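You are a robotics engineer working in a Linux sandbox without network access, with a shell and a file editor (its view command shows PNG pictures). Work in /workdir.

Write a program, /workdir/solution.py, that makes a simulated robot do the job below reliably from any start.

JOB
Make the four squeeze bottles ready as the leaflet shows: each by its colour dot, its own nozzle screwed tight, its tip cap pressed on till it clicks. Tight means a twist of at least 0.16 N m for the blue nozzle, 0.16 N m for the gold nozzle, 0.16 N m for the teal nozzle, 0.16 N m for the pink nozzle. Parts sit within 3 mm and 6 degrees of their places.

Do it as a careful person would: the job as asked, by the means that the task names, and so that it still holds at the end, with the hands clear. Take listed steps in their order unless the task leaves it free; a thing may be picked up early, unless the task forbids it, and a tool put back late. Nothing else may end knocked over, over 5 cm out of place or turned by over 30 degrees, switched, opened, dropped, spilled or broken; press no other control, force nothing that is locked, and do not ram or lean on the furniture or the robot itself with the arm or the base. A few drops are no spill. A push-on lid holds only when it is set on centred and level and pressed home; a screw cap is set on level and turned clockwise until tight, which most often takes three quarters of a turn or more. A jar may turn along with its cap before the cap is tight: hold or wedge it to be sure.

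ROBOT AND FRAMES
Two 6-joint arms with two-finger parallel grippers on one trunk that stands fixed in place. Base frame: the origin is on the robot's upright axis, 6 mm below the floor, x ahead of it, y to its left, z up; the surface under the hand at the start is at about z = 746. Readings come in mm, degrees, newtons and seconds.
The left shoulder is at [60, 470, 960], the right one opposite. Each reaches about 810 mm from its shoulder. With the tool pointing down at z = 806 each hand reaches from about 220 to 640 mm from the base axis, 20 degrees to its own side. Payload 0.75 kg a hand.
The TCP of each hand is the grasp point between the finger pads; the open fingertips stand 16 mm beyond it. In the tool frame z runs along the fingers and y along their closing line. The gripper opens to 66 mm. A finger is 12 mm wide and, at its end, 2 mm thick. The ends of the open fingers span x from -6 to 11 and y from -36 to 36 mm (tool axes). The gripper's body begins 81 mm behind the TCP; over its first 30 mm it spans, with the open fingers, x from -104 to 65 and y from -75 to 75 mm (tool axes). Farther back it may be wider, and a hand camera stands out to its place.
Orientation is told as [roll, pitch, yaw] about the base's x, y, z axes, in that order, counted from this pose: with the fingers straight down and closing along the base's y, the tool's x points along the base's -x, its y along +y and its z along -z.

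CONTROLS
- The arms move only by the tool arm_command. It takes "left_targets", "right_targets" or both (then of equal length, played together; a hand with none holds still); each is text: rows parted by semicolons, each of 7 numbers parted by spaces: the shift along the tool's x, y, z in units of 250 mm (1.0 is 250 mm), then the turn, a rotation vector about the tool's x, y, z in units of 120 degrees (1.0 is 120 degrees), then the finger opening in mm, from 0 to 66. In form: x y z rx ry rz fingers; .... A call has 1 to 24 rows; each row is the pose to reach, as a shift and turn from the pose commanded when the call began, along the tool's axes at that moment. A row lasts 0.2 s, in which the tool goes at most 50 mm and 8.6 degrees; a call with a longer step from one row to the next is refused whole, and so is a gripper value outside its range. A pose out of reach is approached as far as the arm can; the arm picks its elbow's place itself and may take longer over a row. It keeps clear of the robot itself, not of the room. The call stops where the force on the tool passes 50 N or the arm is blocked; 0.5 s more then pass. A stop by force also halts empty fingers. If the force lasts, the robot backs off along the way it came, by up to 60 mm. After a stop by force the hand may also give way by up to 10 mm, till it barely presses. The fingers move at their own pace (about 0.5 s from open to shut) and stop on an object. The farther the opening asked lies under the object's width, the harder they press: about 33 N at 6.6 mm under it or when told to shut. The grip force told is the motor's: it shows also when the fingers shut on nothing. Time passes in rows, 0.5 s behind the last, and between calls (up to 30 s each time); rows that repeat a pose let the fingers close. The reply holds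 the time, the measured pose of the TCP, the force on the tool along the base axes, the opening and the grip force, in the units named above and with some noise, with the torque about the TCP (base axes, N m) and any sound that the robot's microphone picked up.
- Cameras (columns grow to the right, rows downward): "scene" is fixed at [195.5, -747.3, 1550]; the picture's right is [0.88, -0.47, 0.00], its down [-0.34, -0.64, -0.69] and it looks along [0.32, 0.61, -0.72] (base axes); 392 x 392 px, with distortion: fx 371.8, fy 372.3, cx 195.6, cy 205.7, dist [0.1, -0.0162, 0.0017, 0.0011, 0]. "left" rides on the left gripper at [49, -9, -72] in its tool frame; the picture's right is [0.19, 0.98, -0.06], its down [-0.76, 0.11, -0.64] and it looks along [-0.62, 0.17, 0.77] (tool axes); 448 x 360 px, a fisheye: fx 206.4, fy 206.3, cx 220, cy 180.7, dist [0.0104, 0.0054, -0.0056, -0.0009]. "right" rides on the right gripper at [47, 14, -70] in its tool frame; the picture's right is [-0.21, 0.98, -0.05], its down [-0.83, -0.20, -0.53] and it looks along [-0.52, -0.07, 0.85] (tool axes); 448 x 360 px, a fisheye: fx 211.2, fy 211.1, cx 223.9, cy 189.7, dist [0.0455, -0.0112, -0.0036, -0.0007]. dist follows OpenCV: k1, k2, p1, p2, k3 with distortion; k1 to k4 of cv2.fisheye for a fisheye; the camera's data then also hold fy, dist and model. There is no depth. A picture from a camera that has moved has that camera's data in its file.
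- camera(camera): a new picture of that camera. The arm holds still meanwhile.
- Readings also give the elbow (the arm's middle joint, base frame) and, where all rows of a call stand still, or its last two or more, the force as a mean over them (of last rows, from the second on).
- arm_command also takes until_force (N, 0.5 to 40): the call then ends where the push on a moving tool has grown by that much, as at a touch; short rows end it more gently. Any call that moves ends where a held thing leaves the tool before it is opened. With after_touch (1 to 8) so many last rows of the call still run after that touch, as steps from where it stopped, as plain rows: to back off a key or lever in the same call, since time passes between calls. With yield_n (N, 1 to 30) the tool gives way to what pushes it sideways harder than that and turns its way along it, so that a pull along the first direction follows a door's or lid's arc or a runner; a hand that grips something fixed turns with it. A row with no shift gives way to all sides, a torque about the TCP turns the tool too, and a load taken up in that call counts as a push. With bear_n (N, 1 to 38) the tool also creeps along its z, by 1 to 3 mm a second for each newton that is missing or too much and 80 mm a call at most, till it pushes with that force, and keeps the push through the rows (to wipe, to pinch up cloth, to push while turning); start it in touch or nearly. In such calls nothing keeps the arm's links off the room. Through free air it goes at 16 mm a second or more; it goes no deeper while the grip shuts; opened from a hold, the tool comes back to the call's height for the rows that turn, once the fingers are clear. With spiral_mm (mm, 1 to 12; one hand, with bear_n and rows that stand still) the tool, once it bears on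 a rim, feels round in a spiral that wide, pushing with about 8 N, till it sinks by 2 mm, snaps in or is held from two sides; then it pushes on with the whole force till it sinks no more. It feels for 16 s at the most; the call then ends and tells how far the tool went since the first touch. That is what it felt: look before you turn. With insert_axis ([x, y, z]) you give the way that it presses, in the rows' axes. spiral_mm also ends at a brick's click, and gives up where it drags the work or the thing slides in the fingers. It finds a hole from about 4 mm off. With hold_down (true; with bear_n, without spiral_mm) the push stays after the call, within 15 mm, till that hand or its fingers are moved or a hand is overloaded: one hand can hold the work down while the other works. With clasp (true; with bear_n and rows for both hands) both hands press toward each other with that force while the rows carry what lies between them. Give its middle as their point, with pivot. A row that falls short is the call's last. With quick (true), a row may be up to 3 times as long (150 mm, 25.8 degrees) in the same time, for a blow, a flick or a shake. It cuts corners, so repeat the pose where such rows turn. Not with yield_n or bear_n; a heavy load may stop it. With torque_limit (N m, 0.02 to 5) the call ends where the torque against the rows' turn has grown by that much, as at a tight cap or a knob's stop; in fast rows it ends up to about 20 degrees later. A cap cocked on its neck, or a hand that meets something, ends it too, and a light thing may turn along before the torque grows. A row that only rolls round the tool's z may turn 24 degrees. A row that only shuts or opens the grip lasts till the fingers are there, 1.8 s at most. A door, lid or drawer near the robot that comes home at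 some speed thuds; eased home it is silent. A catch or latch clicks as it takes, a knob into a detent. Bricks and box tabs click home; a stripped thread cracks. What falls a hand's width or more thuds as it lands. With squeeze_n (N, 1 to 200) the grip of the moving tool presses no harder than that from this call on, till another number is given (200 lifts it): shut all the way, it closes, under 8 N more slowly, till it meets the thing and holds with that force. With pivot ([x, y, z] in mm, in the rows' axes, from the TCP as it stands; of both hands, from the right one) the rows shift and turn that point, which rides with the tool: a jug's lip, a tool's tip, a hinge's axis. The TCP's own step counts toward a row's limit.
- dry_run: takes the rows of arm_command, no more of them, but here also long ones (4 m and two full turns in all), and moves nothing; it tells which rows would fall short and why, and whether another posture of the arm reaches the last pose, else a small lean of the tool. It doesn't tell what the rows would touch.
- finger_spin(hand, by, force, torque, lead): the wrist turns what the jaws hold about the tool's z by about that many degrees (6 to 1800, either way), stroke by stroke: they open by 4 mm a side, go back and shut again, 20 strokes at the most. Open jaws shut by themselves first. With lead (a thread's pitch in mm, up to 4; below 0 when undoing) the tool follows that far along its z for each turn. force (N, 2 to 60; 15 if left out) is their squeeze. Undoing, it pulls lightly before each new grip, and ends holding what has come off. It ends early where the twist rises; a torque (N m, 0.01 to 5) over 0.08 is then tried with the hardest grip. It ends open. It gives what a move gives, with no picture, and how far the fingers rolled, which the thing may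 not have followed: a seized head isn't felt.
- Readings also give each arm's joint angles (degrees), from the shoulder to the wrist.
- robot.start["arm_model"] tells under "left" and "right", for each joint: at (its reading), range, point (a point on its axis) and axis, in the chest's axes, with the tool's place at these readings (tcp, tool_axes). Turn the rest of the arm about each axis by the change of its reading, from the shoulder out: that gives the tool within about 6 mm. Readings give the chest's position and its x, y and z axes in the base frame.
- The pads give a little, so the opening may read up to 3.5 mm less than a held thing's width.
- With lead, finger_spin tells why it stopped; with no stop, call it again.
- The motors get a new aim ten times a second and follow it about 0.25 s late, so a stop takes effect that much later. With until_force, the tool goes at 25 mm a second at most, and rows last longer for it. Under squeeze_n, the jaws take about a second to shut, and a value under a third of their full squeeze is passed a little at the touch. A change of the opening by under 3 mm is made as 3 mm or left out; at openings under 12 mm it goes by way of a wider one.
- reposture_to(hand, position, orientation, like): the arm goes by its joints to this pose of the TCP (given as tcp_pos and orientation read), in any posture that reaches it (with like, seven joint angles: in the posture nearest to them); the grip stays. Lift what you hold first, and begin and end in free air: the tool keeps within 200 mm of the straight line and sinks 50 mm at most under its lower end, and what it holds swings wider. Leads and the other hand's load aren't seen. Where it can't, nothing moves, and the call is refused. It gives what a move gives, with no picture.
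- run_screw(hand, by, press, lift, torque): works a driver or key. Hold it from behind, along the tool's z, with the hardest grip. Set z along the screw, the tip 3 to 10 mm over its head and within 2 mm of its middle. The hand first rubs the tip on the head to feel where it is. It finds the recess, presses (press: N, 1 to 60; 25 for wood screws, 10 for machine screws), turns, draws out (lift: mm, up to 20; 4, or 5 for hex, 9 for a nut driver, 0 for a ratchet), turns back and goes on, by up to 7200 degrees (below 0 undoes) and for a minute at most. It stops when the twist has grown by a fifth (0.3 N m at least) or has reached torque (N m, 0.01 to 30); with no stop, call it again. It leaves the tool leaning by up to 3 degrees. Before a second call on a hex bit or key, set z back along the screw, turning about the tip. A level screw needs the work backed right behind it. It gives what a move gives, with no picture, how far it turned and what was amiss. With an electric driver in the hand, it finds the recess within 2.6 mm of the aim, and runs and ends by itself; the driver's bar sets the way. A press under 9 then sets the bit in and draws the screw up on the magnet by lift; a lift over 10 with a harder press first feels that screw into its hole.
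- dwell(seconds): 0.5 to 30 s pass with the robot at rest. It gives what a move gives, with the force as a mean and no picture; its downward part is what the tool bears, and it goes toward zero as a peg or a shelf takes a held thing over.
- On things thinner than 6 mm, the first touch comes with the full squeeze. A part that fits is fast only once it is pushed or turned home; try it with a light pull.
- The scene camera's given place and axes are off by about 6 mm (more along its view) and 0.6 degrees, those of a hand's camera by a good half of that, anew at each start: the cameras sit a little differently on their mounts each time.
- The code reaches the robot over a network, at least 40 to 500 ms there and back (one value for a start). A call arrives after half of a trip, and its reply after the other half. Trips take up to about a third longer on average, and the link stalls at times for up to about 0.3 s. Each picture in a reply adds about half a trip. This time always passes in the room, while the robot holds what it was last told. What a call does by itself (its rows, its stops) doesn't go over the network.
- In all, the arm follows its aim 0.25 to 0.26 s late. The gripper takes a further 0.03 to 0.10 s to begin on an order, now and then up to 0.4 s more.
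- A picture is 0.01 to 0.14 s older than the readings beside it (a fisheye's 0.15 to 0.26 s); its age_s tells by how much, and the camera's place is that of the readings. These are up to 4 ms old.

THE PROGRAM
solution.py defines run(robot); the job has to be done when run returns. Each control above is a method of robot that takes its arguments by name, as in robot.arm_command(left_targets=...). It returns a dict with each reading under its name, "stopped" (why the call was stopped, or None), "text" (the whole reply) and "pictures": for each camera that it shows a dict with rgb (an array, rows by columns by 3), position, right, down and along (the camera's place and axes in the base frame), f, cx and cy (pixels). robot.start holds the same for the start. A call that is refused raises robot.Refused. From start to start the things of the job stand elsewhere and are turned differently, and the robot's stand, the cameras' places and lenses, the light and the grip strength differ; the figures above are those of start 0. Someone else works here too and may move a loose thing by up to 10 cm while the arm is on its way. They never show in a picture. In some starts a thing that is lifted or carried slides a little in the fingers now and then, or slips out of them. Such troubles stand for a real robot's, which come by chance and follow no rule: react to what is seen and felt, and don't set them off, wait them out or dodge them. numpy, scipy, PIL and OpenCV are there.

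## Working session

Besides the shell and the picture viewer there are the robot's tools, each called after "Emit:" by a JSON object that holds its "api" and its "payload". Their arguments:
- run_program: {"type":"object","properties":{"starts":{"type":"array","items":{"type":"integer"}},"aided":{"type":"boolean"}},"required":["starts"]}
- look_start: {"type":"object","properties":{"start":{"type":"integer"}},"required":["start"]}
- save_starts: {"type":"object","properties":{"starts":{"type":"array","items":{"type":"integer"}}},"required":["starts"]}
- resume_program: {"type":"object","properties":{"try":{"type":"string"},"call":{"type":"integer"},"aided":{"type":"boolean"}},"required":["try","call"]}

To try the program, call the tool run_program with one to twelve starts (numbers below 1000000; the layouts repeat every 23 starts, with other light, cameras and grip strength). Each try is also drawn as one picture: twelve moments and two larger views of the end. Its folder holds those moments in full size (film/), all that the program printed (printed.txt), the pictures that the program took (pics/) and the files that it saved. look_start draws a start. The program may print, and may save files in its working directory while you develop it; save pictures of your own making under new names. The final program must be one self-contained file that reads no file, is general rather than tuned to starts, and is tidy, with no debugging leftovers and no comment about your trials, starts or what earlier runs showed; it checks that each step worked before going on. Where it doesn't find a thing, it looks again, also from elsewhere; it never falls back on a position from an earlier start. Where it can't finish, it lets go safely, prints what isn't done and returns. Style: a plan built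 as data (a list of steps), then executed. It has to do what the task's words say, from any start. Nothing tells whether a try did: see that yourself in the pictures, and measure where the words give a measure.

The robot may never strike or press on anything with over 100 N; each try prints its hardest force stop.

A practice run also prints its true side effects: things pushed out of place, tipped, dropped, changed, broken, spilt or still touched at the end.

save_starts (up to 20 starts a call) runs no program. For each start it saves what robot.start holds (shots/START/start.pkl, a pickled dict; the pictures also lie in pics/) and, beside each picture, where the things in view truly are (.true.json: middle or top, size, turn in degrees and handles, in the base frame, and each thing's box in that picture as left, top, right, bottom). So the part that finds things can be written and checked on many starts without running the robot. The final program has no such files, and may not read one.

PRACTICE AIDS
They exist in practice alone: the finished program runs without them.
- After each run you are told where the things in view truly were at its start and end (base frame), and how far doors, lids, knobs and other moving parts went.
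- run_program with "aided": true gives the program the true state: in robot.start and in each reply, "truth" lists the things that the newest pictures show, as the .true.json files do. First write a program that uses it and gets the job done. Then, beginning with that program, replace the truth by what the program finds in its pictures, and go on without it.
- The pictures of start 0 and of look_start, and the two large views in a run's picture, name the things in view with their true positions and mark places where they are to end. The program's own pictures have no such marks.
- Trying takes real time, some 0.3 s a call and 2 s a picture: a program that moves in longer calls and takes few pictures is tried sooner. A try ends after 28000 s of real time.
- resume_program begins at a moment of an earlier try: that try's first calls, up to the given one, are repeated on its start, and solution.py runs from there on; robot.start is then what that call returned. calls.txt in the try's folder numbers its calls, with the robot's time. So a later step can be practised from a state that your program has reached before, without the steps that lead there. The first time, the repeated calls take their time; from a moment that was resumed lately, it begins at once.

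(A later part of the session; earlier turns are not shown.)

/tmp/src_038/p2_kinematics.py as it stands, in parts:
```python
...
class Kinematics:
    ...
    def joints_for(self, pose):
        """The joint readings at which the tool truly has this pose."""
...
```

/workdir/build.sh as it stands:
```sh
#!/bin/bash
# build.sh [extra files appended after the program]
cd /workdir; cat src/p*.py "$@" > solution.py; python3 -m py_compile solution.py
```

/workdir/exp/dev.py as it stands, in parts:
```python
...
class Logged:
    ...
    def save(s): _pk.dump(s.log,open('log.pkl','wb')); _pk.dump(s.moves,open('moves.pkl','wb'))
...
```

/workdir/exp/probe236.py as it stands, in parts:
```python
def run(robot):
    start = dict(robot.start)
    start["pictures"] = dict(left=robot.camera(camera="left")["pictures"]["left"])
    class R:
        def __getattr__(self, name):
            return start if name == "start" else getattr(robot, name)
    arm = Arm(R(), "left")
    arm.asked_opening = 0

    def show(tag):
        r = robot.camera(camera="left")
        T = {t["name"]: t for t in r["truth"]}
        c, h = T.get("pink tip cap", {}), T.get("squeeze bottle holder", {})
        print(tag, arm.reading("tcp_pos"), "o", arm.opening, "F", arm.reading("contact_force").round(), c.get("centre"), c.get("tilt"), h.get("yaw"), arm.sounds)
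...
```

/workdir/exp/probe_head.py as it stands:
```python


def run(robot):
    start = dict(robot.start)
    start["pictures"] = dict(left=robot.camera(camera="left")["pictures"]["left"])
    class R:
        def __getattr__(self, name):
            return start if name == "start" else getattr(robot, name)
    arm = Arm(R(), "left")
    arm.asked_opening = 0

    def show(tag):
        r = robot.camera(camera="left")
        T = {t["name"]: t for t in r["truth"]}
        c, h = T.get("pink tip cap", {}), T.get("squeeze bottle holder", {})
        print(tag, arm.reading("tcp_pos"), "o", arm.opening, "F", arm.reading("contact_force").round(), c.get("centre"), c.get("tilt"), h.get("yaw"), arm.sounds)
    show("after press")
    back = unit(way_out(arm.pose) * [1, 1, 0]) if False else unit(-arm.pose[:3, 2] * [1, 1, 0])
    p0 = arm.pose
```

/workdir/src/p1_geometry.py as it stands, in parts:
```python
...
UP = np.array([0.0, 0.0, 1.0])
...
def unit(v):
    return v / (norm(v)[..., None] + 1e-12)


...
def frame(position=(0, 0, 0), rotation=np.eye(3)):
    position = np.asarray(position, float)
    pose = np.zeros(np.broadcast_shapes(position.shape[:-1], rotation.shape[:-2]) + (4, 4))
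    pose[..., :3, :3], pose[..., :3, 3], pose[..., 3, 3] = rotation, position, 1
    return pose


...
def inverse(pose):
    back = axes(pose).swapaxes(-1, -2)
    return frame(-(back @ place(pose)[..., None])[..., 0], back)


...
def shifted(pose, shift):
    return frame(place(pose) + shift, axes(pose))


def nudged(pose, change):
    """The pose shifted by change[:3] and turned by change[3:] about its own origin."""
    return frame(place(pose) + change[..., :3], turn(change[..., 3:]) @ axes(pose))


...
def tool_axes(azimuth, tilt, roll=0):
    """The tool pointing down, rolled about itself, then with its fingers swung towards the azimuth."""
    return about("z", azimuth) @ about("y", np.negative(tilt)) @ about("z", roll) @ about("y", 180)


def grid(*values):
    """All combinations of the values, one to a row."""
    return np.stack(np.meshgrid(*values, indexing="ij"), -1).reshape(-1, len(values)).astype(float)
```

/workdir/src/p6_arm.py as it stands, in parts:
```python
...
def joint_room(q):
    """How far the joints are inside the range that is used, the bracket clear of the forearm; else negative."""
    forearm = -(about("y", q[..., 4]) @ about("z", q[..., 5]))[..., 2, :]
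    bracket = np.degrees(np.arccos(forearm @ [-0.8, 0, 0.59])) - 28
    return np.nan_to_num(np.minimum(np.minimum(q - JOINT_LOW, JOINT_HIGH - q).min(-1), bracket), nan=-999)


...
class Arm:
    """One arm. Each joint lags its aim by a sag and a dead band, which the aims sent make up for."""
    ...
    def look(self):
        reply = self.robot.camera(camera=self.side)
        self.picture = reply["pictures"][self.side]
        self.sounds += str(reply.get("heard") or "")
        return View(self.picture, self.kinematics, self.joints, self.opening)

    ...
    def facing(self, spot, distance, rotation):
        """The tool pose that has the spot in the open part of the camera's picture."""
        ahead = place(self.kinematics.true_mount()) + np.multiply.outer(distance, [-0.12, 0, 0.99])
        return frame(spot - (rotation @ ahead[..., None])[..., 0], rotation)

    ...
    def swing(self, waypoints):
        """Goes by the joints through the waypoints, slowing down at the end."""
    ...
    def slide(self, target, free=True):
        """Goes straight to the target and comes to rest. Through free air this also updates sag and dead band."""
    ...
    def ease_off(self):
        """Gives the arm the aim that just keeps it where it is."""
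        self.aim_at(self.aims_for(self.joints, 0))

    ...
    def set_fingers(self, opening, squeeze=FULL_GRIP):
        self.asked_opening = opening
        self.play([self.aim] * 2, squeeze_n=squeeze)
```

Emit:
{"api": "resume_program", "payload": {"try": "055_start128", "call": 2936, "aided": true}}

```text
start 128: the program crashed; ended at 6382 s after 1436 calls; force stops 1, the hardest at 50 N; side effects: sq nozzle pink is still touched; picture: runs/062_start128/film.png
truly, at the start (base frame, mm): squeeze bottle holder middle [521.0, -8.0, 756.0], turned -26.0 degrees; blue squeeze bottle middle [597.0, 197.0, 792.0], turned 145.0 degrees; gold squeeze bottle middle [390.0, 392.0, 792.0], turned -122.0 degrees; teal squeeze bottle middle [414.0, 173.0, 792.0], turned -24.0 degrees; pink squeeze bottle middle [523.0, 294.0, 792.0], turned -49.0 degrees; blue nozzle middle [668.0, -382.0, 760.0], turned -75.0 degrees; gold nozzle middle [531.0, -311.0, 760.0], turned 60.0 degrees; teal nozzle middle [624.0, -443.0, 760.0], turned 42.0 degrees; pink nozzle middle [669.0, -239.0, 760.0], turned 151.0 degrees; blue tip cap middle [480.0, -368.0, 752.0], turned -176.0 degrees; gold tip cap middle [423.0, -388.0, 752.0], turned 140.0 degrees; teal tip cap middle [360.0, -247.0, 744.0], turned 16.0 degrees; pink tip cap middle [433.0, -448.0, 752.0], turned 153.0 degrees; nozzle board middle [563.0, -332.0, 742.0], turned -91.0 degrees; bottle board middle [487.0, 286.0, 742.0], turned -95.0 degrees
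truly, at the end (base frame, mm): squeeze bottle holder middle [521.0, -10.0, 756.0], turned -27.0 degrees; blue squeeze bottle middle [442.0, 38.0, 795.0], turned 154.0 degrees; gold squeeze bottle middle [497.0, 11.0, 795.0], turned 153.0 degrees; teal squeeze bottle middle [551.0, -16.0, 795.0], turned 63.0 degrees; pink squeeze bottle middle [608.0, -44.0, 795.0], turned 63.0 degrees; blue nozzle middle [442.0, 38.0, 848.0], turned 137.0 degrees; gold nozzle middle [497.0, 11.0, 848.0], turned 120.0 degrees; teal nozzle middle [551.0, -16.0, 848.0], turned 111.0 degrees; pink nozzle middle [608.0, -43.0, 848.0], turned 114.0 degrees; blue tip cap middle [442.0, 38.0, 866.0], turned -70.0 degrees; gold tip cap middle [497.0, 11.0, 866.0], turned -87.0 degrees; teal tip cap middle [551.0, -16.0, 866.0], turned -165.0 degrees; pink tip cap middle [608.0, -42.0, 867.0], turned -151.0 degrees; bottle rack leaflet middle [826.0, 5.0, 875.0], turned -90.0 degrees; nozzle board middle [563.0, -332.0, 742.0], turned -91.0 degrees; bottle board middle [487.0, 286.0, 742.0], turned -95.0 degrees
blue l-70@0:-0.4/-0(0,-3) l-70@3:0.1/-0(0,2) l-70@6:-1.0/-1(0,1) l-70@10:-0.1/-0(0,0) l-70@-3:-0.4/-1(-1,-1) l-60@0:-0.2/-0(0,-2) l-60@3:-0.3/-0(1,-1) l-60@6:-1.7/-2(1,-1) l-60@10:-2.0/-2(0,0) l-60@-3:-0.5/-0(0,-2) l-50@0:-0.2/-0(1,-2) l-50@3:0.1/-2(3,1) l-50@6:-2.0/-2(1,-0) l-50@10:-2.7/-3(-1,-0) l-50@-3:-0.0/-0(1,-1) l-40@0:0.2/0(1,0) l-40@3:0.2/-0(1,0) l-40@-3:0.5/-0(0,0) l-20@0:0.2/-0(2,0) l-20@3:0.4/0(1,-0) l-20@-3:0.4/1(-1,-0) l20@0:0.3/-0(-1,-1) l20@3:0.3/-0(0,-1) l20@-3:0.4/0(1,1) l40@0:0.5/0(1,-1) l40@3:0.3/-0(1,-0) l40@-3:0.3/-0(-1,-0) l60@0:0.2/0(1,-1) l60@3:0.2/-0(1,-2) l60@6:-0.7/-2(2,-1) l60@10:-3.1/-3(1,1) l60@-3:-0.1/-61(-14,15)
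Traceback (most recent call last):
  File "solution.py", line 2149, in run
    arm.press([(f, 0) for f in FORCES], lambda: arm.height_over(tool) < -9)
    ~~~~~~~~~^^^^^^^^^^^^^^^^^^^^^^^^^^^^^^^^^^^^^^^^^^^^^^^^^^^^^^^^^^^^^^
  File "solution.py", line 1077, in press
    self.aim_at(self.aims_for(on_line, -np.clip(levers / 0.03, -1, 1)) + trim - force * levers / self.STIFFNESS)
    ~~~~~~~~~~~^^^^^^^^^^^^^^^^^^^^^^^^^^^^^^^^^^^^^^^^^^^^^^^^^^^^^^^^^^^^^^^^^^^^^^^^^^^^^^^^^^^^^^^^^^^^^^^^^
  File "solution.py", line 996, in aim_at
    self.take_reply(reply)
    ~~~~~~~~~~~~~~~^^^^^^^
  File "solution.py", line 964, in take_reply
    raise Setback(reply["stopped"] or f"the {self.side} arm has fallen short")
<run_path>.Setback: stopped (right hand): the force on the tool passed its limit at 50 N (the readings are from after the stop); the commanded pose is now the measured one
```

```bash
cd /workdir && cat exp/probe_head.py - > exp/probe236.py <<'E'
    print(robot.start["text"][:900])
    arm.ease_off()
    show("eased")
    arm.slide(shifted(arm.pose, 5 * UP), free=False)
    show("up")
    arm.set_fingers(15)
    show("  open")
E
./build.sh exp/probe236.py
```

```text
(no output)
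```

Emit:
{"api": "resume_program", "payload": {"try": "056_start236", "call": 2436, "aided": true}}

```text
start 236: the program ran to its end; ended at 2923 s after 9 calls; force stops 0; side effects: the hand isn't clear of sq nozzle pink; picture: runs/063_start236/film.png
truly, at the start (base frame, mm): squeeze bottle holder middle [517.0, 30.0, 752.0], turned -12.0 degrees; blue squeeze bottle middle [486.0, 241.0, 789.0], turned -40.0 degrees; gold squeeze bottle middle [456.0, 361.0, 789.0], turned -173.0 degrees; teal squeeze bottle middle [579.0, 353.0, 789.0], turned -155.0 degrees; pink squeeze bottle middle [555.0, 223.0, 789.0], turned 38.0 degrees; blue nozzle middle [511.0, -377.0, 756.0], turned -98.0 degrees; gold nozzle middle [627.0, -201.0, 743.0], turned 45.0 degrees; teal nozzle middle [626.0, -359.0, 756.0], turned 122.0 degrees; pink nozzle middle [605.0, -429.0, 756.0], turned -148.0 degrees; blue tip cap middle [401.0, -292.0, 739.0], turned 52.0 degrees; gold tip cap middle [363.0, -351.0, 739.0], turned -77.0 degrees; teal tip cap middle [443.0, -197.0, 739.0], turned -44.0 degrees; pink tip cap middle [415.0, -400.0, 739.0], turned -33.0 degrees; nozzle board middle [611.0, -356.0, 737.0], turned -109.0 degrees
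truly, at the end (base frame, mm): squeeze bottle holder middle [517.0, 30.0, 752.0], turned -13.0 degrees; blue squeeze bottle middle [426.0, 59.0, 791.0], turned 164.0 degrees; gold squeeze bottle middle [488.0, 45.0, 791.0], turned 74.0 degrees; teal squeeze bottle middle [550.0, 30.0, 791.0], turned -105.0 degrees; pink squeeze bottle middle [611.0, 16.0, 791.0], turned 167.0 degrees; blue nozzle middle [426.0, 59.0, 846.0], turned -140.0 degrees; gold nozzle middle [488.0, 45.0, 846.0], turned 73.0 degrees; teal nozzle middle [550.0, 30.0, 846.0], turned -160.0 degrees; pink nozzle middle [611.0, 16.0, 846.0], turned 176.0 degrees; blue tip cap middle [401.0, -292.0, 739.0], turned 52.0 degrees; gold tip cap middle [363.0, -351.0, 739.0], turned -77.0 degrees; teal tip cap middle [443.0, -197.0, 739.0], turned -44.0 degrees; pink tip cap middle [611.0, 16.0, 866.0], turned -173.0 degrees; bottle rack leaflet middle [825.0, -7.0, 871.0], turned -90.0 degrees; bottle board middle [557.0, 268.0, 737.0], turned -85.0 degrees; nozzle board middle [611.0, -356.0, 737.0], turned -109.0 degrees
after press [604.3  22.7 882.8] o 0.0 F [-15.  22.  35.] [612.0, 15.0, 865.0] 6 -13.0 
t: 2917.8
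left_tcp_pos: [604.3, 22.7, 882.8]
left_orientation: [5.1, 50.2, 167.7]
left_contact_force: [-15.1, 21.6, 34.6]
left_mean force: [-15.95, 21.92, 34.6]
left_ft_torque: [-0.07, -0.4, -0.03]
left_grip_width: 0.0
left_finger_force: 25.7
left_joint angles: [44.9, 52.8, 0.0, 53.5, -38.9, 32.5, -124.3]
left_elbow: [255.0, 275.9, 1094.1]
right_tcp_pos: [329.3, -468.9, 1020.5]
right_orientation: [0.0, -0.3, -0.2]
right_contact_force: [8.6, 1.2, 1.0]
right_mean force: [8.13, 0.77, 1.43]
right_ft_torque: [-0.05, -0.12, 0.0]
right_grip_width: 26.5
right_finger_force: 0.1
right_joint angles: [0.3, -16.5, 0.0, 115.0, 0.0, 81.3, 0.4]
right_elbow: [31.9, -470.2, 1264.9]
chest position: [-0.6, 0.1, 960.0]
chest axes: [[1.0, 0.0, 0.0007], [0.0, 1.0, -0.0002], [-0.0007, 0.0002, 1.0]]
eased [604.9  21.5 885. ] o 0.0 F [ 8. -9.  1.] [614.0, 14.0, 866.0] 3 -13.0 
up [605.3  21.8 890.6] o 0.0 F [-1.  1. -5.] [614.0, 15.0, 871.0] 8 -13.0 
  open [605.3  21.7 891.8] o 14.8 F [ 3. -4. -4.] [611.0, 16.0, 866.0] 0 -13.0
```

```bash
cd /workdir && cat exp/probe_head.py - > exp/probe236.py <<'E'
    start["pictures"]["right"] = robot.camera(camera="right")["pictures"]["right"]
    eye = Arm(R(), "right")
    spot = np.array([612, 15, 872.])
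    for az in (60, 45):
        for dist in (230, 125):
            rots = tool_axes(*grid([az], (80, 70, 60), (0, 180)).T)
            q = eye.kinematics.joints_for(eye.facing(spot, np.full(len(rots), dist), rots))
            ok = joint_room(q) > 0
            print(az, dist, ok)
            if ok.any():
                eye.swing([q[ok][0]])
        eye.look()
E
./build.sh exp/probe236.py
```

```text
(no output)
```

Emit:
{"api": "resume_program", "payload": {"try": "056_start236", "call": 2436, "aided": true}}

```text
start 236: the program ran to its end; ended at 2939 s after 19 calls; force stops 0; side effects: sq tip pink is still touched; picture: runs/064_start236/film.png
truly, at the start (base frame, mm): squeeze bottle holder middle [517.0, 30.0, 752.0], turned -12.0 degrees; blue squeeze bottle middle [486.0, 241.0, 789.0], turned -40.0 degrees; gold squeeze bottle middle [456.0, 361.0, 789.0], turned -173.0 degrees; teal squeeze bottle middle [579.0, 353.0, 789.0], turned -155.0 degrees; pink squeeze bottle middle [555.0, 223.0, 789.0], turned 38.0 degrees; blue nozzle middle [511.0, -377.0, 756.0], turned -98.0 degrees; gold nozzle middle [627.0, -201.0, 743.0], turned 45.0 degrees; teal nozzle middle [626.0, -359.0, 756.0], turned 122.0 degrees; pink nozzle middle [605.0, -429.0, 756.0], turned -148.0 degrees; blue tip cap middle [401.0, -292.0, 739.0], turned 52.0 degrees; gold tip cap middle [363.0, -351.0, 739.0], turned -77.0 degrees; teal tip cap middle [443.0, -197.0, 739.0], turned -44.0 degrees; pink tip cap middle [415.0, -400.0, 739.0], turned -33.0 degrees; nozzle board middle [611.0, -356.0, 737.0], turned -109.0 degrees
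truly, at the end (base frame, mm): squeeze bottle holder middle [517.0, 30.0, 752.0], turned -13.0 degrees; blue squeeze bottle middle [427.0, 59.0, 791.0], turned 164.0 degrees; gold squeeze bottle middle [488.0, 44.0, 791.0], turned 74.0 degrees; teal squeeze bottle middle [550.0, 30.0, 791.0], turned -105.0 degrees; pink squeeze bottle middle [612.0, 15.0, 791.0], turned 167.0 degrees; blue nozzle middle [427.0, 59.0, 846.0], turned -140.0 degrees; gold nozzle middle [488.0, 44.0, 846.0], turned 73.0 degrees; teal nozzle middle [550.0, 30.0, 846.0], turned -160.0 degrees; pink nozzle middle [612.0, 15.0, 845.0], turned 176.0 degrees; blue tip cap middle [401.0, -292.0, 739.0], turned 52.0 degrees; gold tip cap middle [363.0, -351.0, 739.0], turned -77.0 degrees; teal tip cap middle [443.0, -197.0, 739.0], turned -44.0 degrees; pink tip cap middle [613.0, 15.0, 865.0], turned -104.0 degrees; bottle rack leaflet middle [825.0, -7.0, 871.0], turned -90.0 degrees; bottle board middle [557.0, 268.0, 737.0], turned -85.0 degrees; nozzle board middle [611.0, -356.0, 737.0], turned -109.0 degrees
after press [604.3  22.7 882.8] o 0.0 F [-15.  22.  35.] [612.0, 15.0, 865.0] 6 -13.0 
60 230 [ True  True  True  True  True  True]
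60 125 [ True  True  True  True  True  True]
45 230 [False False  True False False False]
45 125 [ True False False False False False]
```

```bash
cd /workdir && ./build.sh && python3 - <<'E'
from PIL import Image, ImageDraw
import glob,os
d=sorted(glob.glob("runs/*_start236"))[-1]
names=sorted(glob.glob(d+"/pics/*_right.png"),key=lambda n:int(os.path.basename(n).split("_")[0]))[-2:]
W=Image.new("RGB",(1280,640))
for i,n in enumerate(names):
    im=Image.open(n).convert("RGB").crop((144,20,304,180)).resize((640,640),Image.LANCZOS); ImageDraw.Draw(im).text((5,5),os.path.basename(n),fill=(255,255,0)); W.paste(im,(640*i,0))
W.save("exp/m236c.png")
E
```

```text
(no output)
```

View /workdir/exp/m236c.png

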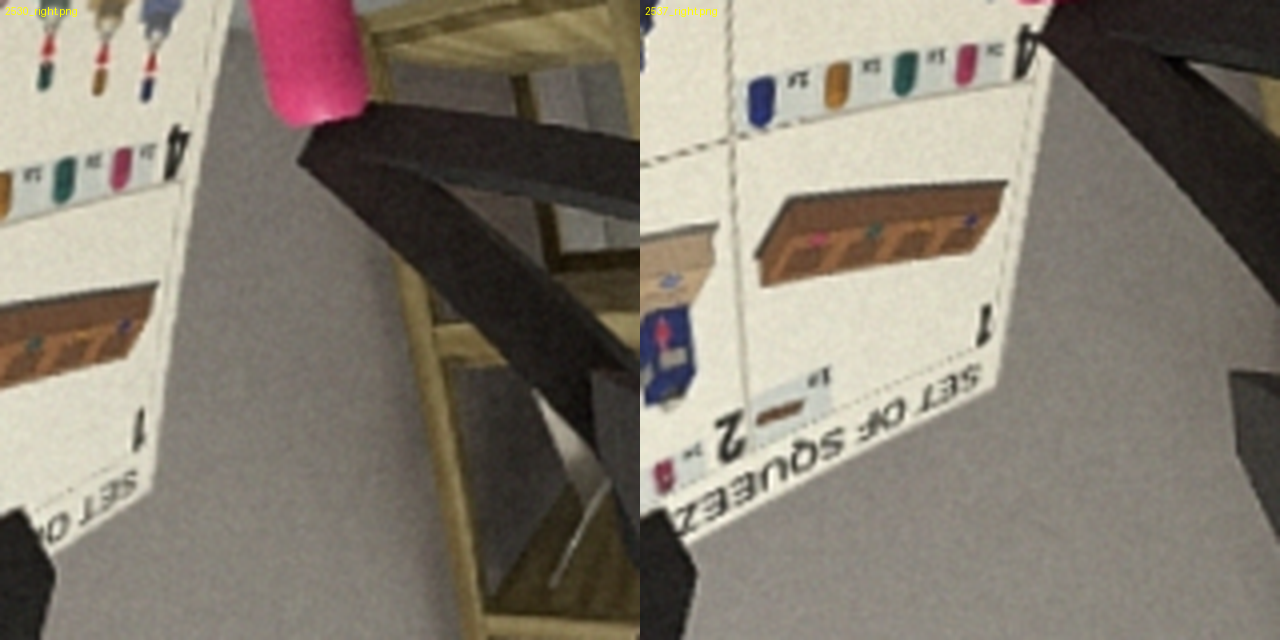

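```bash
cd /workdir && sed -i 's/for az in (60, 45):/for az in (62,):/; s/spot = np.array(\[612, 15, 872.\])/spot = np.array([612, 15, 860.])/' exp/probe236.py && cp exp/probe236.py exp/probe_side.py && ./build.sh exp/probe236.py
```

```text
(no output)
```

Emit:
{"api": "resume_program", "payload": {"try": "056_start236", "call": 2426, "aided": true}}

```text
start 236: the program ran to its end; ended at 2922 s after 12 calls; force stops 0; side effects: sq tip pink is still touched; picture: runs/065_start236/film.png
truly, at the start (base frame, mm): squeeze bottle holder middle [517.0, 30.0, 752.0], turned -12.0 degrees; blue squeeze bottle middle [486.0, 241.0, 789.0], turned -40.0 degrees; gold squeeze bottle middle [456.0, 361.0, 789.0], turned -173.0 degrees; teal squeeze bottle middle [579.0, 353.0, 789.0], turned -155.0 degrees; pink squeeze bottle middle [555.0, 223.0, 789.0], turned 38.0 degrees; blue nozzle middle [511.0, -377.0, 756.0], turned -98.0 degrees; gold nozzle middle [627.0, -201.0, 743.0], turned 45.0 degrees; teal nozzle middle [626.0, -359.0, 756.0], turned 122.0 degrees; pink nozzle middle [605.0, -429.0, 756.0], turned -148.0 degrees; blue tip cap middle [401.0, -292.0, 739.0], turned 52.0 degrees; gold tip cap middle [363.0, -351.0, 739.0], turned -77.0 degrees; teal tip cap middle [443.0, -197.0, 739.0], turned -44.0 degrees; pink tip cap middle [415.0, -400.0, 739.0], turned -33.0 degrees; nozzle board middle [611.0, -356.0, 737.0], turned -109.0 degrees
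truly, at the end (base frame, mm): squeeze bottle holder middle [517.0, 31.0, 752.0], turned -13.0 degrees; blue squeeze bottle middle [426.0, 59.0, 791.0], turned 165.0 degrees; gold squeeze bottle middle [488.0, 45.0, 791.0], turned 75.0 degrees; teal squeeze bottle middle [549.0, 31.0, 791.0], turned -105.0 degrees; pink squeeze bottle middle [611.0, 17.0, 791.0], turned 167.0 degrees; gold nozzle middle [488.0, 45.0, 846.0], turned 73.0 degrees; teal nozzle middle [549.0, 31.0, 846.0], turned -160.0 degrees; pink nozzle middle [611.0, 17.0, 845.0], turned 176.0 degrees; blue tip cap middle [401.0, -292.0, 739.0], turned 52.0 degrees; gold tip cap middle [363.0, -351.0, 739.0], turned -77.0 degrees; teal tip cap middle [443.0, -197.0, 739.0], turned -44.0 degrees; pink tip cap middle [611.0, 17.0, 865.0], turned -116.0 degrees; bottle rack leaflet middle [825.0, -7.0, 871.0], turned -90.0 degrees; bottle board middle [557.0, 268.0, 737.0], turned -85.0 degrees; nozzle board middle [611.0, -356.0, 737.0], turned -109.0 degrees
after press [601.3  19.  887. ] o 0.0 F [ 9. -9. 21.] [610.0, 18.0, 865.0] 3 -13.0 
62 230 [ True  True  True  True  True  True]
62 125 [ True  True  True  True  True  True]
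```

```bash
cd /workdir && python3 - <<'E'
from PIL import Image, ImageDraw
import glob,os
d=sorted(glob.glob("runs/*_start236"))[-1]
names=sorted(glob.glob(d+"/pics/*_right.png"),key=lambda n:int(os.path.basename(n).split("_")[0]))[-1:]
im=Image.open(names[0]).convert("RGB").crop((164,20,284,120)).resize((600,500),Image.LANCZOS); im.save("exp/m236d.png")
E
cat exp/probe_head.py - > exp/probe236.py <<'E'
    tip = frame([2.7, 0, 14])
    across = unit(np.cross(p0[:3, 1], UP))
    p1 = shifted(p0, 8 * UP)
    arm.slide(p1, free=False)
    show("up")
    for i in range(3):
        for v in (15, -15, 0):
            arm.slide(nudged(p1 @ tip, np.r_[0, 0, 0, v * across]) @ inverse(tip), free=False)
            show(f"roll {v}")
        arm.set_fingers(15)
        show("  open")
        arm.set_fingers(0, 8)
E
cp exp/probe236.py exp/probe_roll.py; ./build.sh exp/probe236.py
```

```text
(no output)
```

Emit:
{"api": "resume_program", "payload": {"try": "056_start236", "call": 2439, "aided": true}}

```text
start 236: the program ran to its end; ended at 2967 s after 56 calls; force stops 0; side effects: the hand isn't clear of sq nozzle pink; picture: runs/066_start236/film.png
truly, at the start (base frame, mm): squeeze bottle holder middle [517.0, 30.0, 752.0], turned -12.0 degrees; blue squeeze bottle middle [486.0, 241.0, 789.0], turned -40.0 degrees; gold squeeze bottle middle [456.0, 361.0, 789.0], turned -173.0 degrees; teal squeeze bottle middle [579.0, 353.0, 789.0], turned -155.0 degrees; pink squeeze bottle middle [555.0, 223.0, 789.0], turned 38.0 degrees; blue nozzle middle [511.0, -377.0, 756.0], turned -98.0 degrees; gold nozzle middle [627.0, -201.0, 743.0], turned 45.0 degrees; teal nozzle middle [626.0, -359.0, 756.0], turned 122.0 degrees; pink nozzle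 middle [605.0, -429.0, 756.0], turned -148.0 degrees; blue tip cap middle [401.0, -292.0, 739.0], turned 52.0 degrees; gold tip cap middle [363.0, -351.0, 739.0], turned -77.0 degrees; teal tip cap middle [443.0, -197.0, 739.0], turned -44.0 degrees; pink tip cap middle [415.0, -400.0, 739.0], turned -33.0 degrees; nozzle board middle [611.0, -356.0, 737.0], turned -109.0 degrees
truly, at the end (base frame, mm): squeeze bottle holder middle [517.0, 29.0, 752.0], turned -13.0 degrees; blue squeeze bottle middle [427.0, 58.0, 791.0], turned 164.0 degrees; gold squeeze bottle middle [488.0, 44.0, 791.0], turned 74.0 degrees; teal squeeze bottle middle [550.0, 30.0, 791.0], turned -106.0 degrees; pink squeeze bottle middle [611.0, 16.0, 791.0], turned 167.0 degrees; blue nozzle middle [427.0, 58.0, 846.0], turned -140.0 degrees; gold nozzle middle [488.0, 44.0, 846.0], turned 72.0 degrees; teal nozzle middle [550.0, 30.0, 846.0], turned -160.0 degrees; pink nozzle middle [611.0, 16.0, 846.0], turned 176.0 degrees; blue tip cap middle [401.0, -292.0, 739.0], turned 52.0 degrees; gold tip cap middle [363.0, -351.0, 739.0], turned -77.0 degrees; teal tip cap middle [443.0, -197.0, 739.0], turned -44.0 degrees; pink tip cap middle [611.0, 16.0, 864.0], turned -108.0 degrees; bottle rack leaflet middle [825.0, -7.0, 871.0], turned -90.0 degrees; bottle board middle [557.0, 268.0, 737.0], turned -85.0 degrees; nozzle board middle [611.0, -356.0, 737.0], turned -109.0 degrees
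after press [603.9  20.3 883.4] o 0.0 F [-3.  3.  0.] [613.0, 13.0, 865.0] 2 -13.0 
up [603.6  21.3 886.5] o 0.0 F [ 1. -1. -8.] [613.0, 14.0, 867.0] 2 -13.0 
roll 15 [605.1  22.8 891.6] o 0.0 F [ 10. -12.  -4.] [611.0, 16.0, 864.0] 0 -13.0 
roll -15 [603.5  18.4 891.4] o 0.0 F [-12.  14.   2.] [611.0, 16.0, 864.0] 0 -13.0 
roll 0 [604.6  20.6 892. ] o 0.0 F [ 12. -14.  -2.] [611.0, 16.0, 864.0] 0 -13.0 
  open [604.2  20.9 892.4] o 14.8 F [ 12. -12.  -3.] [611.0, 16.0, 864.0] 0 -13.0 
roll 15 [605.1  22.4 891.8] o 0.0 F [ 11. -12.  -4.] [611.0, 16.0, 864.0] 0 -13.0 
roll -15 [603.2  18.1 891. ] o 0.0 F [-12.  14.   0.] [611.0, 16.0, 864.0] 0 -13.0 
roll 0 [604.5  20.6 891.8] o 0.0 F [ 13. -14.  -4.] [611.0, 16.0, 864.0] 0 -13.0 
  open [604.1  21.1 891.8] o 14.8 F [  9. -10.  -4.] [611.0, 16.0, 864.0] 0 -13.0 
roll 15 [604.5  21.8 891.4] o 0.8 F [ 11. -12.  -4.] [611.0, 16.0, 864.0] 0 -13.0 
roll -15 [603.2  18.3 891.2] o 0.8 F [-12.  14.   1.] [611.0, 16.0, 864.0] 0 -13.0 
roll 0 [604.3  20.4 891.2] o 0.8 F [ 10. -12.  -5.] [611.0, 16.0, 864.0] 0 -13.0 
  open [604.3  20.4 891.2] o 14.8 F [ 10. -10.  -4.] [611.0, 16.0, 864.0] 0 -13.0
```

View /workdir/exp/m236d.png

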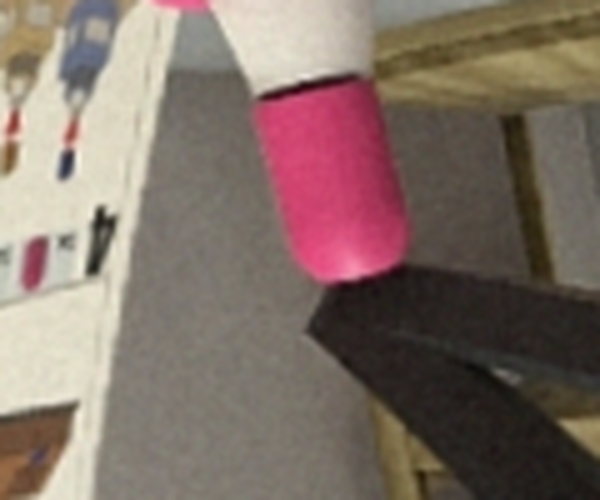

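```bash
cd /workdir && sed 's/"left"/"right"/g; s/dict(left=/dict(right=/' exp/probe_roll.py > exp/probe55.py && sed -i 's/for i in range(3):/arm.set_fingers(30); show("open first"); arm.set_fingers(0, 8)\n    for i in range(2):/' exp/probe55.py && ./build.sh exp/probe55.py && cat src/p7_scene.py
```

```text
# ------------------------------------------------------------------------------------------------
# What is known about the table and the things on it
# ------------------------------------------------------------------------------------------------

BOARD = 9.0
MAP_CORNER, MAP_CELL, MAP_SIZE = np.array([150, -750]), 3, (250, 500)
ROBOT_BLOCKS = [Block(frame([-20, 0, 770]), np.array([202, 592, 66])),
                Block(frame([60, 470, 900]), np.array([80, 80, 90]), 80),
                Block(frame([60, -470, 900]), np.array([80, 80, 90]), 80)]


def stereo_points(view, other):
    """The corners seen in two views from nearby places, in space."""
    greys = [cv2.cvtColor(each.raw, cv2.COLOR_RGB2GRAY) for each in (view, other)]
    greys = [cv2.addWeighted(grey, 1.5, cv2.GaussianBlur(grey, (0, 0), 8), -1.5, 128) for grey in greys]
    corners = cv2.goodFeaturesToTrack(greys[0], 600, 0.02, 4, mask=cv2.erode(view.free, np.ones((13, 13))))
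    if corners is None:
        return np.zeros((0, 3))
    rays = view.rays(corners[:, 0])
    guess = other.project(place(view.pose) + 450 * rays).astype(np.float32).reshape(-1, 1, 2)
    moved, tracked, _ = cv2.calcOpticalFlowPyrLK(*greys, corners, guess, winSize=(11, 11), maxLevel=2,
                                                 flags=cv2.OPTFLOW_USE_INITIAL_FLOW)
    second, base = other.rays(moved[:, 0]), place(other.pose) - place(view.pose)
    normal = np.cross(rays, second)
    depth = np.sum(np.cross(base, second) * normal, 1) / (norm(normal) ** 2 + 1e-12)
    return (place(view.pose) + depth[:, None] * rays)[(tracked[:, 0] > 0) & (np.abs(unit(normal) @ base) < 4) & (depth > 100)]


def find_leaflet(points, table):
    """A block for the printed sheet that leans back on its stand, from points in space; None if there is none."""
    points = points[(np.abs(points - [800, 0, table + 175]) < [350, 650, 135]).all(1)]
    best = (25, None)
    for rotation in about("z", np.arange(-60, 60.0))[:, None] @ about("y", np.arange(10, 45, 2)):
        for depths, each in zip(rotation[..., 0] @ points.T, rotation):
            counts, _ = np.histogram(depths, np.arange(-700, 1400, 5))
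            counts = counts[1:] + counts[:-1]
            if counts.max() > best[0]:
                best = (counts.max(), each, 5 * counts.argmax() - 695)
    if best[1] is None:
        return None
    _, rotation, depth = best
    local = points @ rotation
    local = local[np.abs(local[:, 0] - depth) < 8]
    local = local[(norm(local[:, None] - local) < 100).sum(1) > len(local) / 25]
    depth = np.median(local[:, 0])
    low = np.array([depth, local[:, 1].min() - 30, (table - depth * rotation[2, 0]) / rotation[2, 2]])
    high = np.array([depth + 120, local[:, 1].max() + 30, local[:, 2].max() + 30])
    return Block(frame(rotation @ (low + high) / 2, rotation), (high - low) / 2)


class FilledHolder:
    """The holder's top face and the solid that stands in it, as one shape."""

    def __init__(self, top, solid):
        self.top, self.solid = top, solid

    def outline(self, eye):
        *border, kinds = self.top.outline(eye)
        shown = np.all([piece.met_at(eye, border[0]) > 1 for piece in self.solid.pieces], 0)
        return [np.concatenate([own[shown], other]) for own, other in zip((*border, -1 - kinds), self.solid.outline(eye))]

    def edge_signal(self, view, lines, kinds):
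        return np.where(kinds[:, None] < 0, self.top.edge_signal(view, lines, -1 - kinds),
                        self.solid.edge_signal(view, lines, np.maximum(kinds, 0)))


class Scene:
    def __init__(self, arms):
        self.arms = arms
        self.holder = Calibration([arm.kinematics for arm in arms])
        self.parts, self.leaflet = {}, None
        self.dots = COLOURS                        # in their order along the holder
        self.relief = np.full(MAP_SIZE, 115.0)     # until the parts are found, a bottle may stand anywhere
        self.flat = np.zeros(MAP_SIZE)
        self.sides = np.array([-450.0, 450.0])     # far out to either side, where no part has been seen, furniture may stand

    @property
    def table(self):
        return self.holder.table

    @staticmethod
    def cells(points):
        index = np.clip(np.round((points[..., :2] - MAP_CORNER) / MAP_CELL), 0, np.subtract(MAP_SIZE, 1)).astype(int)
        return index[..., 0], index[..., 1]

    def ground(self, points):
        return self.table + self.relief[self.cells(points)]

    def holder_block(self):
        shape = self.holder.shape
        return Block(shifted(self.holder.pose, -shape.height / 2 * UP), shape.half + [2, 2, shape.height / 2])

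    def stack(self, colour):
        """The seated parts of a colour, from the bottle up."""
        return [self.parts[kind, colour] for kind in KINDS if self.parts[kind, colour].seated]

    def seat(self, part):
        """The part's pose in its place."""
        pocket = self.holder.shape.pockets[self.dots.index(part.colour)]
        return self.holder.pose @ frame(pocket + (part.SEAT * part.scale - part.sunk) * UP)

    def dot(self, colour):
        return carry(self.holder.pose, self.holder.shape.dots)[self.dots.index(colour)]

    def blocks(self, without=()):
        held = [arm.load for arm in self.arms]
        blocks = [piece.block(part.pose) for part in self.parts.values() for piece in part.shape.pieces
                  if part.pose is not None and part not in without and part not in held]
        if self.holder.pose is not None and self.holder not in without:
            blocks.append(self.holder_block())
        blocks += [Block(frame([880, side + 400 * np.sign(side), 1000]), np.array([400, 400, 600])) for side in self.sides]
        return blocks + ROBOT_BLOCKS + ([self.leaflet] if self.leaflet else [])

    def clearance(self, arm, q, opening, without=(), floor_error=0.0, laden=False, other_parked=True):
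        """How far the hand stays from everything, up to 40 mm, for each row of joints."""
        centres, radii = arm.balls(q, opening)
        if laden and arm.load:
            balls = arm.load.balls()
            centres = np.concatenate([centres, carry(arm.kinematics.true_pose(q) @ arm.grip, balls[:, :3])], 1)
            radii = np.r_[radii, balls[:, 3]]
        above = centres[..., 2] - radii - self.ground(centres) - floor_error
        room = np.minimum((above + 8 * ((above > 0) & (radii == 0))).min(1), 40)     # fingers may graze the table
        hands = [other.block(other.home if other_parked else other.joints) for other in self.arms if other is not arm]
        middle = centres.mean(1)
        spread = (norm(centres - middle[:, None]) + radii).max(1)
        for block in self.blocks(without) + hands:
            near = block.distance(middle) - spread < room
            low = (centres[near, :, 2] - radii < block.cloud()[:, 2].max() + 40).any(0)
            room[near] = np.minimum(room[near], (block.distance(centres[near][:, low]) - radii[low]).min(1, initial=40))
        return room

    def map_ground(self, views):
        """Tells the wooden boards from the grey table, and notes how far each spot is from a step."""
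        spots = grid(*[corner + MAP_CELL * np.arange(size) for corner, size in zip(MAP_CORNER, MAP_SIZE)], [self.table + BOARD])
        spots = spots.reshape(*MAP_SIZE, 3)
        votes, weights = np.zeros(MAP_SIZE), np.zeros(MAP_SIZE)
        for view in views:
            weight = view.sees(spots, view.without(block.cloud(5) for block in self.blocks())) * (300 / norm(spots - place(view.pose))) ** 4
            votes += weight * np.sign(sample(view.tints["gold"], view.project(spots)) - 0.1)
            weights += weight
        wood = cv2.morphologyEx((votes > 0).astype(np.uint8), cv2.MORPH_OPEN, np.ones((7, 7)))
        wood = cv2.morphologyEx(wood, cv2.MORPH_CLOSE, np.ones((11, 11)))
        boards = np.zeros(MAP_SIZE, np.uint8)
        for contour in cv2.findContours(wood, cv2.RETR_EXTERNAL, cv2.CHAIN_APPROX_SIMPLE)[0]:
            if cv2.contourArea(contour) * MAP_CELL ** 2 > 100 ** 2:
                fill(boards, cv2.boxPoints(cv2.minAreaRect(contour)))
        self.relief = BOARD * boards
        even = (cv2.morphologyEx(boards, cv2.MORPH_GRADIENT, np.ones((3, 3))) == 0) & (cv2.dilate(weights, np.ones((15, 15))) > 0.1)
        self.flat = MAP_CELL * cv2.distanceTransform(even.astype(np.uint8), cv2.DIST_L2, 5)

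    def read_dots(self, views):
        dots = carry(self.holder.pose, self.holder.shape.dots)
        votes = {colour: sum(view.sees(dots) * sample(view.tints[colour], view.project(dots)) for view in views) for colour in COLOURS}
        self.dots = max(itertools.permutations(COLOURS), key=lambda order: sum(votes[colour][k] for k, colour in enumerate(order)))

    def solid(self, parts, pose):
        """Parts that are on their seats as one shape in the pose's frame, among what stands around them."""
        back = inverse(pose)
        own, around = [], [Piece(carry(back, self.holder_block().cloud()), "wood")]
        for colour in COLOURS:
            stack = self.stack(colour)
            for part in stack:
                shown = part.shape.pieces if part is stack[-1] else part.shape.pieces[:-1]
                (own if part in parts else around).extend(Piece(carry(back @ part.pose, piece.corners), piece.colour) for piece in shown)
        return Solid(own, around)

    def past_loads(self, view):
        """The pixels that neither the fingers nor what they hold cover."""
        return view.without(carry(arm.load.pose, 1.1 * arm.load.shape.corners) for arm in self.arms if arm.load)

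    def fit_holder(self, views, play, guess):
        seated = [part for part in self.parts.values() if part.seated]
        shape = FilledHolder(self.holder.shape, self.solid(seated, self.holder.pose)) if seated else self.holder.shape
        return fit_shape(shape, guess, views, [play, play, 0.5, 0.1, 0.1, 0.4 * play], (8, 5, 3, 2, 1.5), [self.past_loads(view) for view in views])

    def track_holder(self, views, play, guess=None):
        """Follows the holder and what stands in it from where it was, or from a guess; gives the fit."""
        holder = self.holder
        fit = self.fit_holder(views, play, holder.pose if guess is None else guess)
        if fit.sure:
            holder.pose = frame([*place(fit.pose)[:2], holder.pose[2, 3]], about("z", heading(fit.pose[:3, 0])))
        for part in self.parts.values():
            if part.seated:
                part.pose = self.seat(part)
        return fit

    def fit_stack(self, colour, view, play, lift=0):
        """Fits the seated parts of a colour, in the frame of the top one, to one view."""
        stack = self.stack(colour)
        pose = stack[-1].pose
        return fit_shape(self.solid(stack, pose), shifted(pose, lift), [view], view.across(place(pose), play, 0.05), (6, 4, 2, 1.5), [self.past_loads(view)])

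    def sight_stack(self, colour, view):
        """Follows the holder in a close view; gives how far off its seat that view shows the top of the colour's stack."""
        holder, stack = self.track_holder([view], 1.5), self.stack(colour)
        fit = self.fit_stack(colour, view, 1) if stack else None
        if stack and fit.quality > 0.32 and (fit.sure or not holder.refuted):
            return place(fit.pose) - place(stack[-1].pose)
        if holder.refuted or stack and (fit.refuted or not holder.sure):
            raise Setback(f"the {colour} pocket is not where it was")
        return np.zeros(3)

    def holder_leads(self, views):
        """The holder's last pose, and those suggested by patches that lie as far apart as the dots of their colours."""
        dots, guesses = self.holder.shape.dots, [self.holder.pose]
        for view in views:
            spots = [[view.on_level(middle, self.holder.pose[2, 3]) for _, middle in view.patches[colour]] for colour in self.dots]
            for i, j in itertools.combinations(range(4), 2):
                for a, b in itertools.product(spots[i], spots[j]):
                    guess = frame(a, about("z", heading(b - a))) @ frame(-dots[i])
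                    changes = gap(guess, np.array(guesses))
                    if abs(norm(b - a) - norm(dots[j] - dots[i])) < 4 and norm(changes[0]) < 170 and norm(changes).min() > 3:
                        guesses.append(guess)
        return guesses

    def open_to(self, view, spot, without):
        """The pixels in which nothing known stands in front of the spot."""
        eye = place(view.pose)
        clouds = [carry(part.pose, piece.corners) for part in self.parts.values() for piece in part.shape.pieces
                  if part not in without and part.pose is not None and norm(place(part.pose) - eye) < norm(spot - eye)]
        if self.holder_block().distance(np.linspace(eye, spot, 20)).argmin() < 19:
            clouds.append(self.holder_block().cloud(5))
        return view.without(clouds)

    def strayed(self, views):
        """The loose parts that the views show to have left their places."""
        for part in self.parts.values():
            if part.pose is not None and not part.seated:
                spot = place(part.pose)
                near = [view for view in views if norm(place(view.pose) - spot) < 200 + 8 * part.radius]
                if near and fit_shape(part.shape, part.pose, near, [3, 3, 2, 4, 4, 10], (6, 4, 2, 1.5),
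                                      [self.open_to(view, spot, [part]) for view in near]).refuted:
                    yield part

    def may_lie(self, part, pose):
        """Whether the part can rest there: on the table, on a board, on the holder or askew on its seat."""
        if norm(place(pose) - self.dot(part.colour)) < 14:     # the dot itself looks much like a cap
            return False
        on_holder = self.holder_block().distance(carry(pose, part.shape.corners)).min() < 6
        return (-12 < part.floor(pose) - self.table < (self.holder.shape.height if on_holder else BOARD) + 8
                or norm(place(pose) - place(self.seat(part))) < part.radius + part.ENTRY / 2)

    def perches(self, part):
        """Poses in which the part sits askew on its seat, as a list of one lead; empty if the seat is not there yet."""
        ways = about("z", np.arange(0, 360, 60))
        poses = nudged(self.seat(part), np.c_[0.45 * part.radius * ways[..., 0] + part.ENTRY / 3 * UP, 18 * ways[..., 1]])
        return [poses] if len(self.stack(part.colour)) == KINDS.index(type(part)) else []

    def fit_loose(self, part, views, guesses):
        """The best fit from any of the guesses to the nearest views that show the place; None if there is no likely one."""
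        spot = place(guesses[0])
        nearest = sorted((view for view in views if view.sees(spot[None])[0]), key=lambda view: norm(place(view.pose) - spot))
        masks = {view: self.open_to(view, spot, [part]) for view in nearest[:8]}
        used = [view for view in masks if view.sees(spot[None], masks[view])[0]][:4]
        fits = [fit_shape(part.shape, guess, used, [8, 8, 5, 12, 12, 20], (8, 5, 3, 2, 1.5), [masks[view] for view in used])
                for guess in guesses if len(used) > 1]
        return max((fit for fit in fits if fit.quality > 0.2 and self.may_lie(part, fit.pose)), key=lambda fit: fit.hits, default=None)

    def search(self, part, views, allowed=lambda spot: True):
        """Notes where the views show a part that is thought loose, or that they do not; tells whether they do."""
        holder, block = self.holder, self.holder_block()
        alike = [carry(other.pose, 1.1 * other.shape.corners) for other in self.parts.values()
                 if other.colour == part.colour and other is not part and other.pose is not None]
        alike += [self.leaflet.cloud(7)[:49]] if self.leaflet else []
        on_table = leads(part, views, [view.without(alike + [block.cloud(5)]) for view in views], self.table + BOARD / 2,
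                         lambda spot: 170 < spot[0] < 880 and abs(spot[1]) < 750 and allowed(spot))
        on_holder = leads(part, views, [view.without(alike) for view in views], holder.pose[2, 3],
                          lambda spot: block.distance(spot) < part.top and allowed(spot))
        guesses = [distinct(likely, 4) for likely in on_table[:8] + on_holder[:3]] + self.perches(part)
        fits = sorted(filter(None, (self.fit_loose(part, views, each) for each in guesses)), key=lambda fit: -fit.quality)[:2]
        fits = [self.fit_loose(part, views, part.variants(fit.pose)) for fit in fits if fit.quality > fits[0].quality - 0.2]
        fits = [fit for fit in fits if fit and fit.quality > 0.42]
        part.pose = part.at_rest(max(fits, key=lambda fit: fit.quality).pose) if fits else None
        if fits and lean(part.pose) < 6 and norm(gap(part.pose, self.seat(part))[:3] / [3, 3, 8]) < 1:
            part.pose, part.seated = self.seat(part), True
        if fits and part.pose[0, 3] > 350:
            self.sides = np.array([min(self.sides[0], part.pose[1, 3] - 130), max(self.sides[1], part.pose[1, 3] + 130)])
        return bool(fits)
```

Emit:
{"api": "resume_program", "payload": {"try": "045_start55", "call": 2613, "aided": true}}

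```text
start 55: the program ran to its end; ended at 3759 s after 44 calls; force stops 0; side effects: the hand isn't clear of sq nozzle pink; picture: runs/067_start55/film.png
truly, at the start (base frame, mm): squeeze bottle holder middle [624.0, 87.0, 760.0], turned -116.0 degrees; blue squeeze bottle middle [696.0, 341.0, 798.0], turned -151.0 degrees; gold squeeze bottle middle [360.0, 348.0, 788.0], turned 25.0 degrees; teal squeeze bottle middle [435.0, 317.0, 788.0], turned 70.0 degrees; pink squeeze bottle middle [618.0, 360.0, 798.0], turned -25.0 degrees; blue nozzle middle [628.0, -353.0, 755.0], turned 68.0 degrees; gold nozzle middle [637.0, -275.0, 764.0], turned 78.0 degrees; teal nozzle middle [646.0, -86.0, 764.0], turned 148.0 degrees; pink nozzle middle [547.0, -292.0, 764.0], turned 33.0 degrees; blue tip cap middle [406.0, -133.0, 756.0], turned 71.0 degrees; gold tip cap middle [308.0, -291.0, 746.0], turned 12.0 degrees; teal tip cap middle [421.0, -189.0, 756.0], turned -170.0 degrees; pink tip cap middle [471.0, -302.0, 756.0], turned -93.0 degrees; nozzle board middle [562.0, -224.0, 745.0], turned -79.0 degrees
truly, at the end (base frame, mm): squeeze bottle holder middle [624.0, 87.0, 760.0], turned -116.0 degrees; blue squeeze bottle middle [674.0, 172.0, 800.0], turned 152.0 degrees; gold squeeze bottle middle [646.0, 113.0, 800.0], turned -29.0 degrees; teal squeeze bottle middle [617.0, 54.0, 800.0], turned 152.0 degrees; pink squeeze bottle middle [589.0, -4.0, 800.0], turned -116.0 degrees; blue nozzle middle [674.0, 172.0, 857.0], turned 132.0 degrees; gold nozzle middle [646.0, 113.0, 857.0], turned 125.0 degrees; teal nozzle middle [617.0, 54.0, 857.0], turned -166.0 degrees; pink nozzle middle [589.0, -4.0, 857.0], turned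 180.0 degrees; blue tip cap middle [405.0, -132.0, 756.0], turned 161.0 degrees; gold tip cap middle [308.0, -291.0, 746.0], turned 12.0 degrees; teal tip cap middle [421.0, -190.0, 756.0], turned -83.0 degrees; pink tip cap middle [589.0, -4.0, 877.0], turned -135.0 degrees; nozzle board middle [562.0, -224.0, 745.0], turned -79.0 degrees; bottle rack leaflet middle [877.0, 58.0, 875.0], turned -96.0 degrees; bottle board middle [645.0, 400.0, 745.0], turned -101.0 degrees
after press [574.6  -3.3 898.7] o 0.0 F [5. 3. 1.] [588.0, -4.0, 877.0] 2 -116.0 
up [574.7  -3.8 904.2] o 0.0 F [-1. -0. -6.] [587.0, -5.0, 882.0] 0 -116.0 
open first [572.   -1.4 904.5] o 29.8 F [-1. -0. -6.] [598.0, -10.0, 881.0] 6 -116.0 
roll 15 [579.   -7.8 903.5] o 0.0 F [-16. -11.  -1.] [588.0, -7.0, 883.0] 2 -116.0 
roll -15 [571.5  -1.8 905. ] o 0.0 F [15. 12. -3.] [589.0, -4.0, 877.0] 0 -116.0 
roll 0 [574.6  -3.4 907. ] o 0.0 F [-13.  -8.   0.] [589.0, -4.0, 877.0] 0 -116.0 
  open [574.4  -3.5 906.6] o 15.0 F [-13.  -9.   1.] [589.0, -4.0, 877.0] 0 -116.0 
roll 15 [577.8  -4.3 907.1] o 0.0 F [-15. -10.   0.] [589.0, -4.0, 877.0] 0 -116.0 
roll -15 [571.   -1.5 905.2] o 0.0 F [14. 11. -3.] [589.0, -4.0, 877.0] 0 -116.0 
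roll 0 [574.6  -3.5 906.8] o 0.0 F [-14.  -9.   1.] [589.0, -4.0, 877.0] 0 -116.0 
  open [574.5  -3.5 906.5] o 15.0 F [-13.  -9.   1.] [589.0, -4.0, 877.0] 0 -116.0
```

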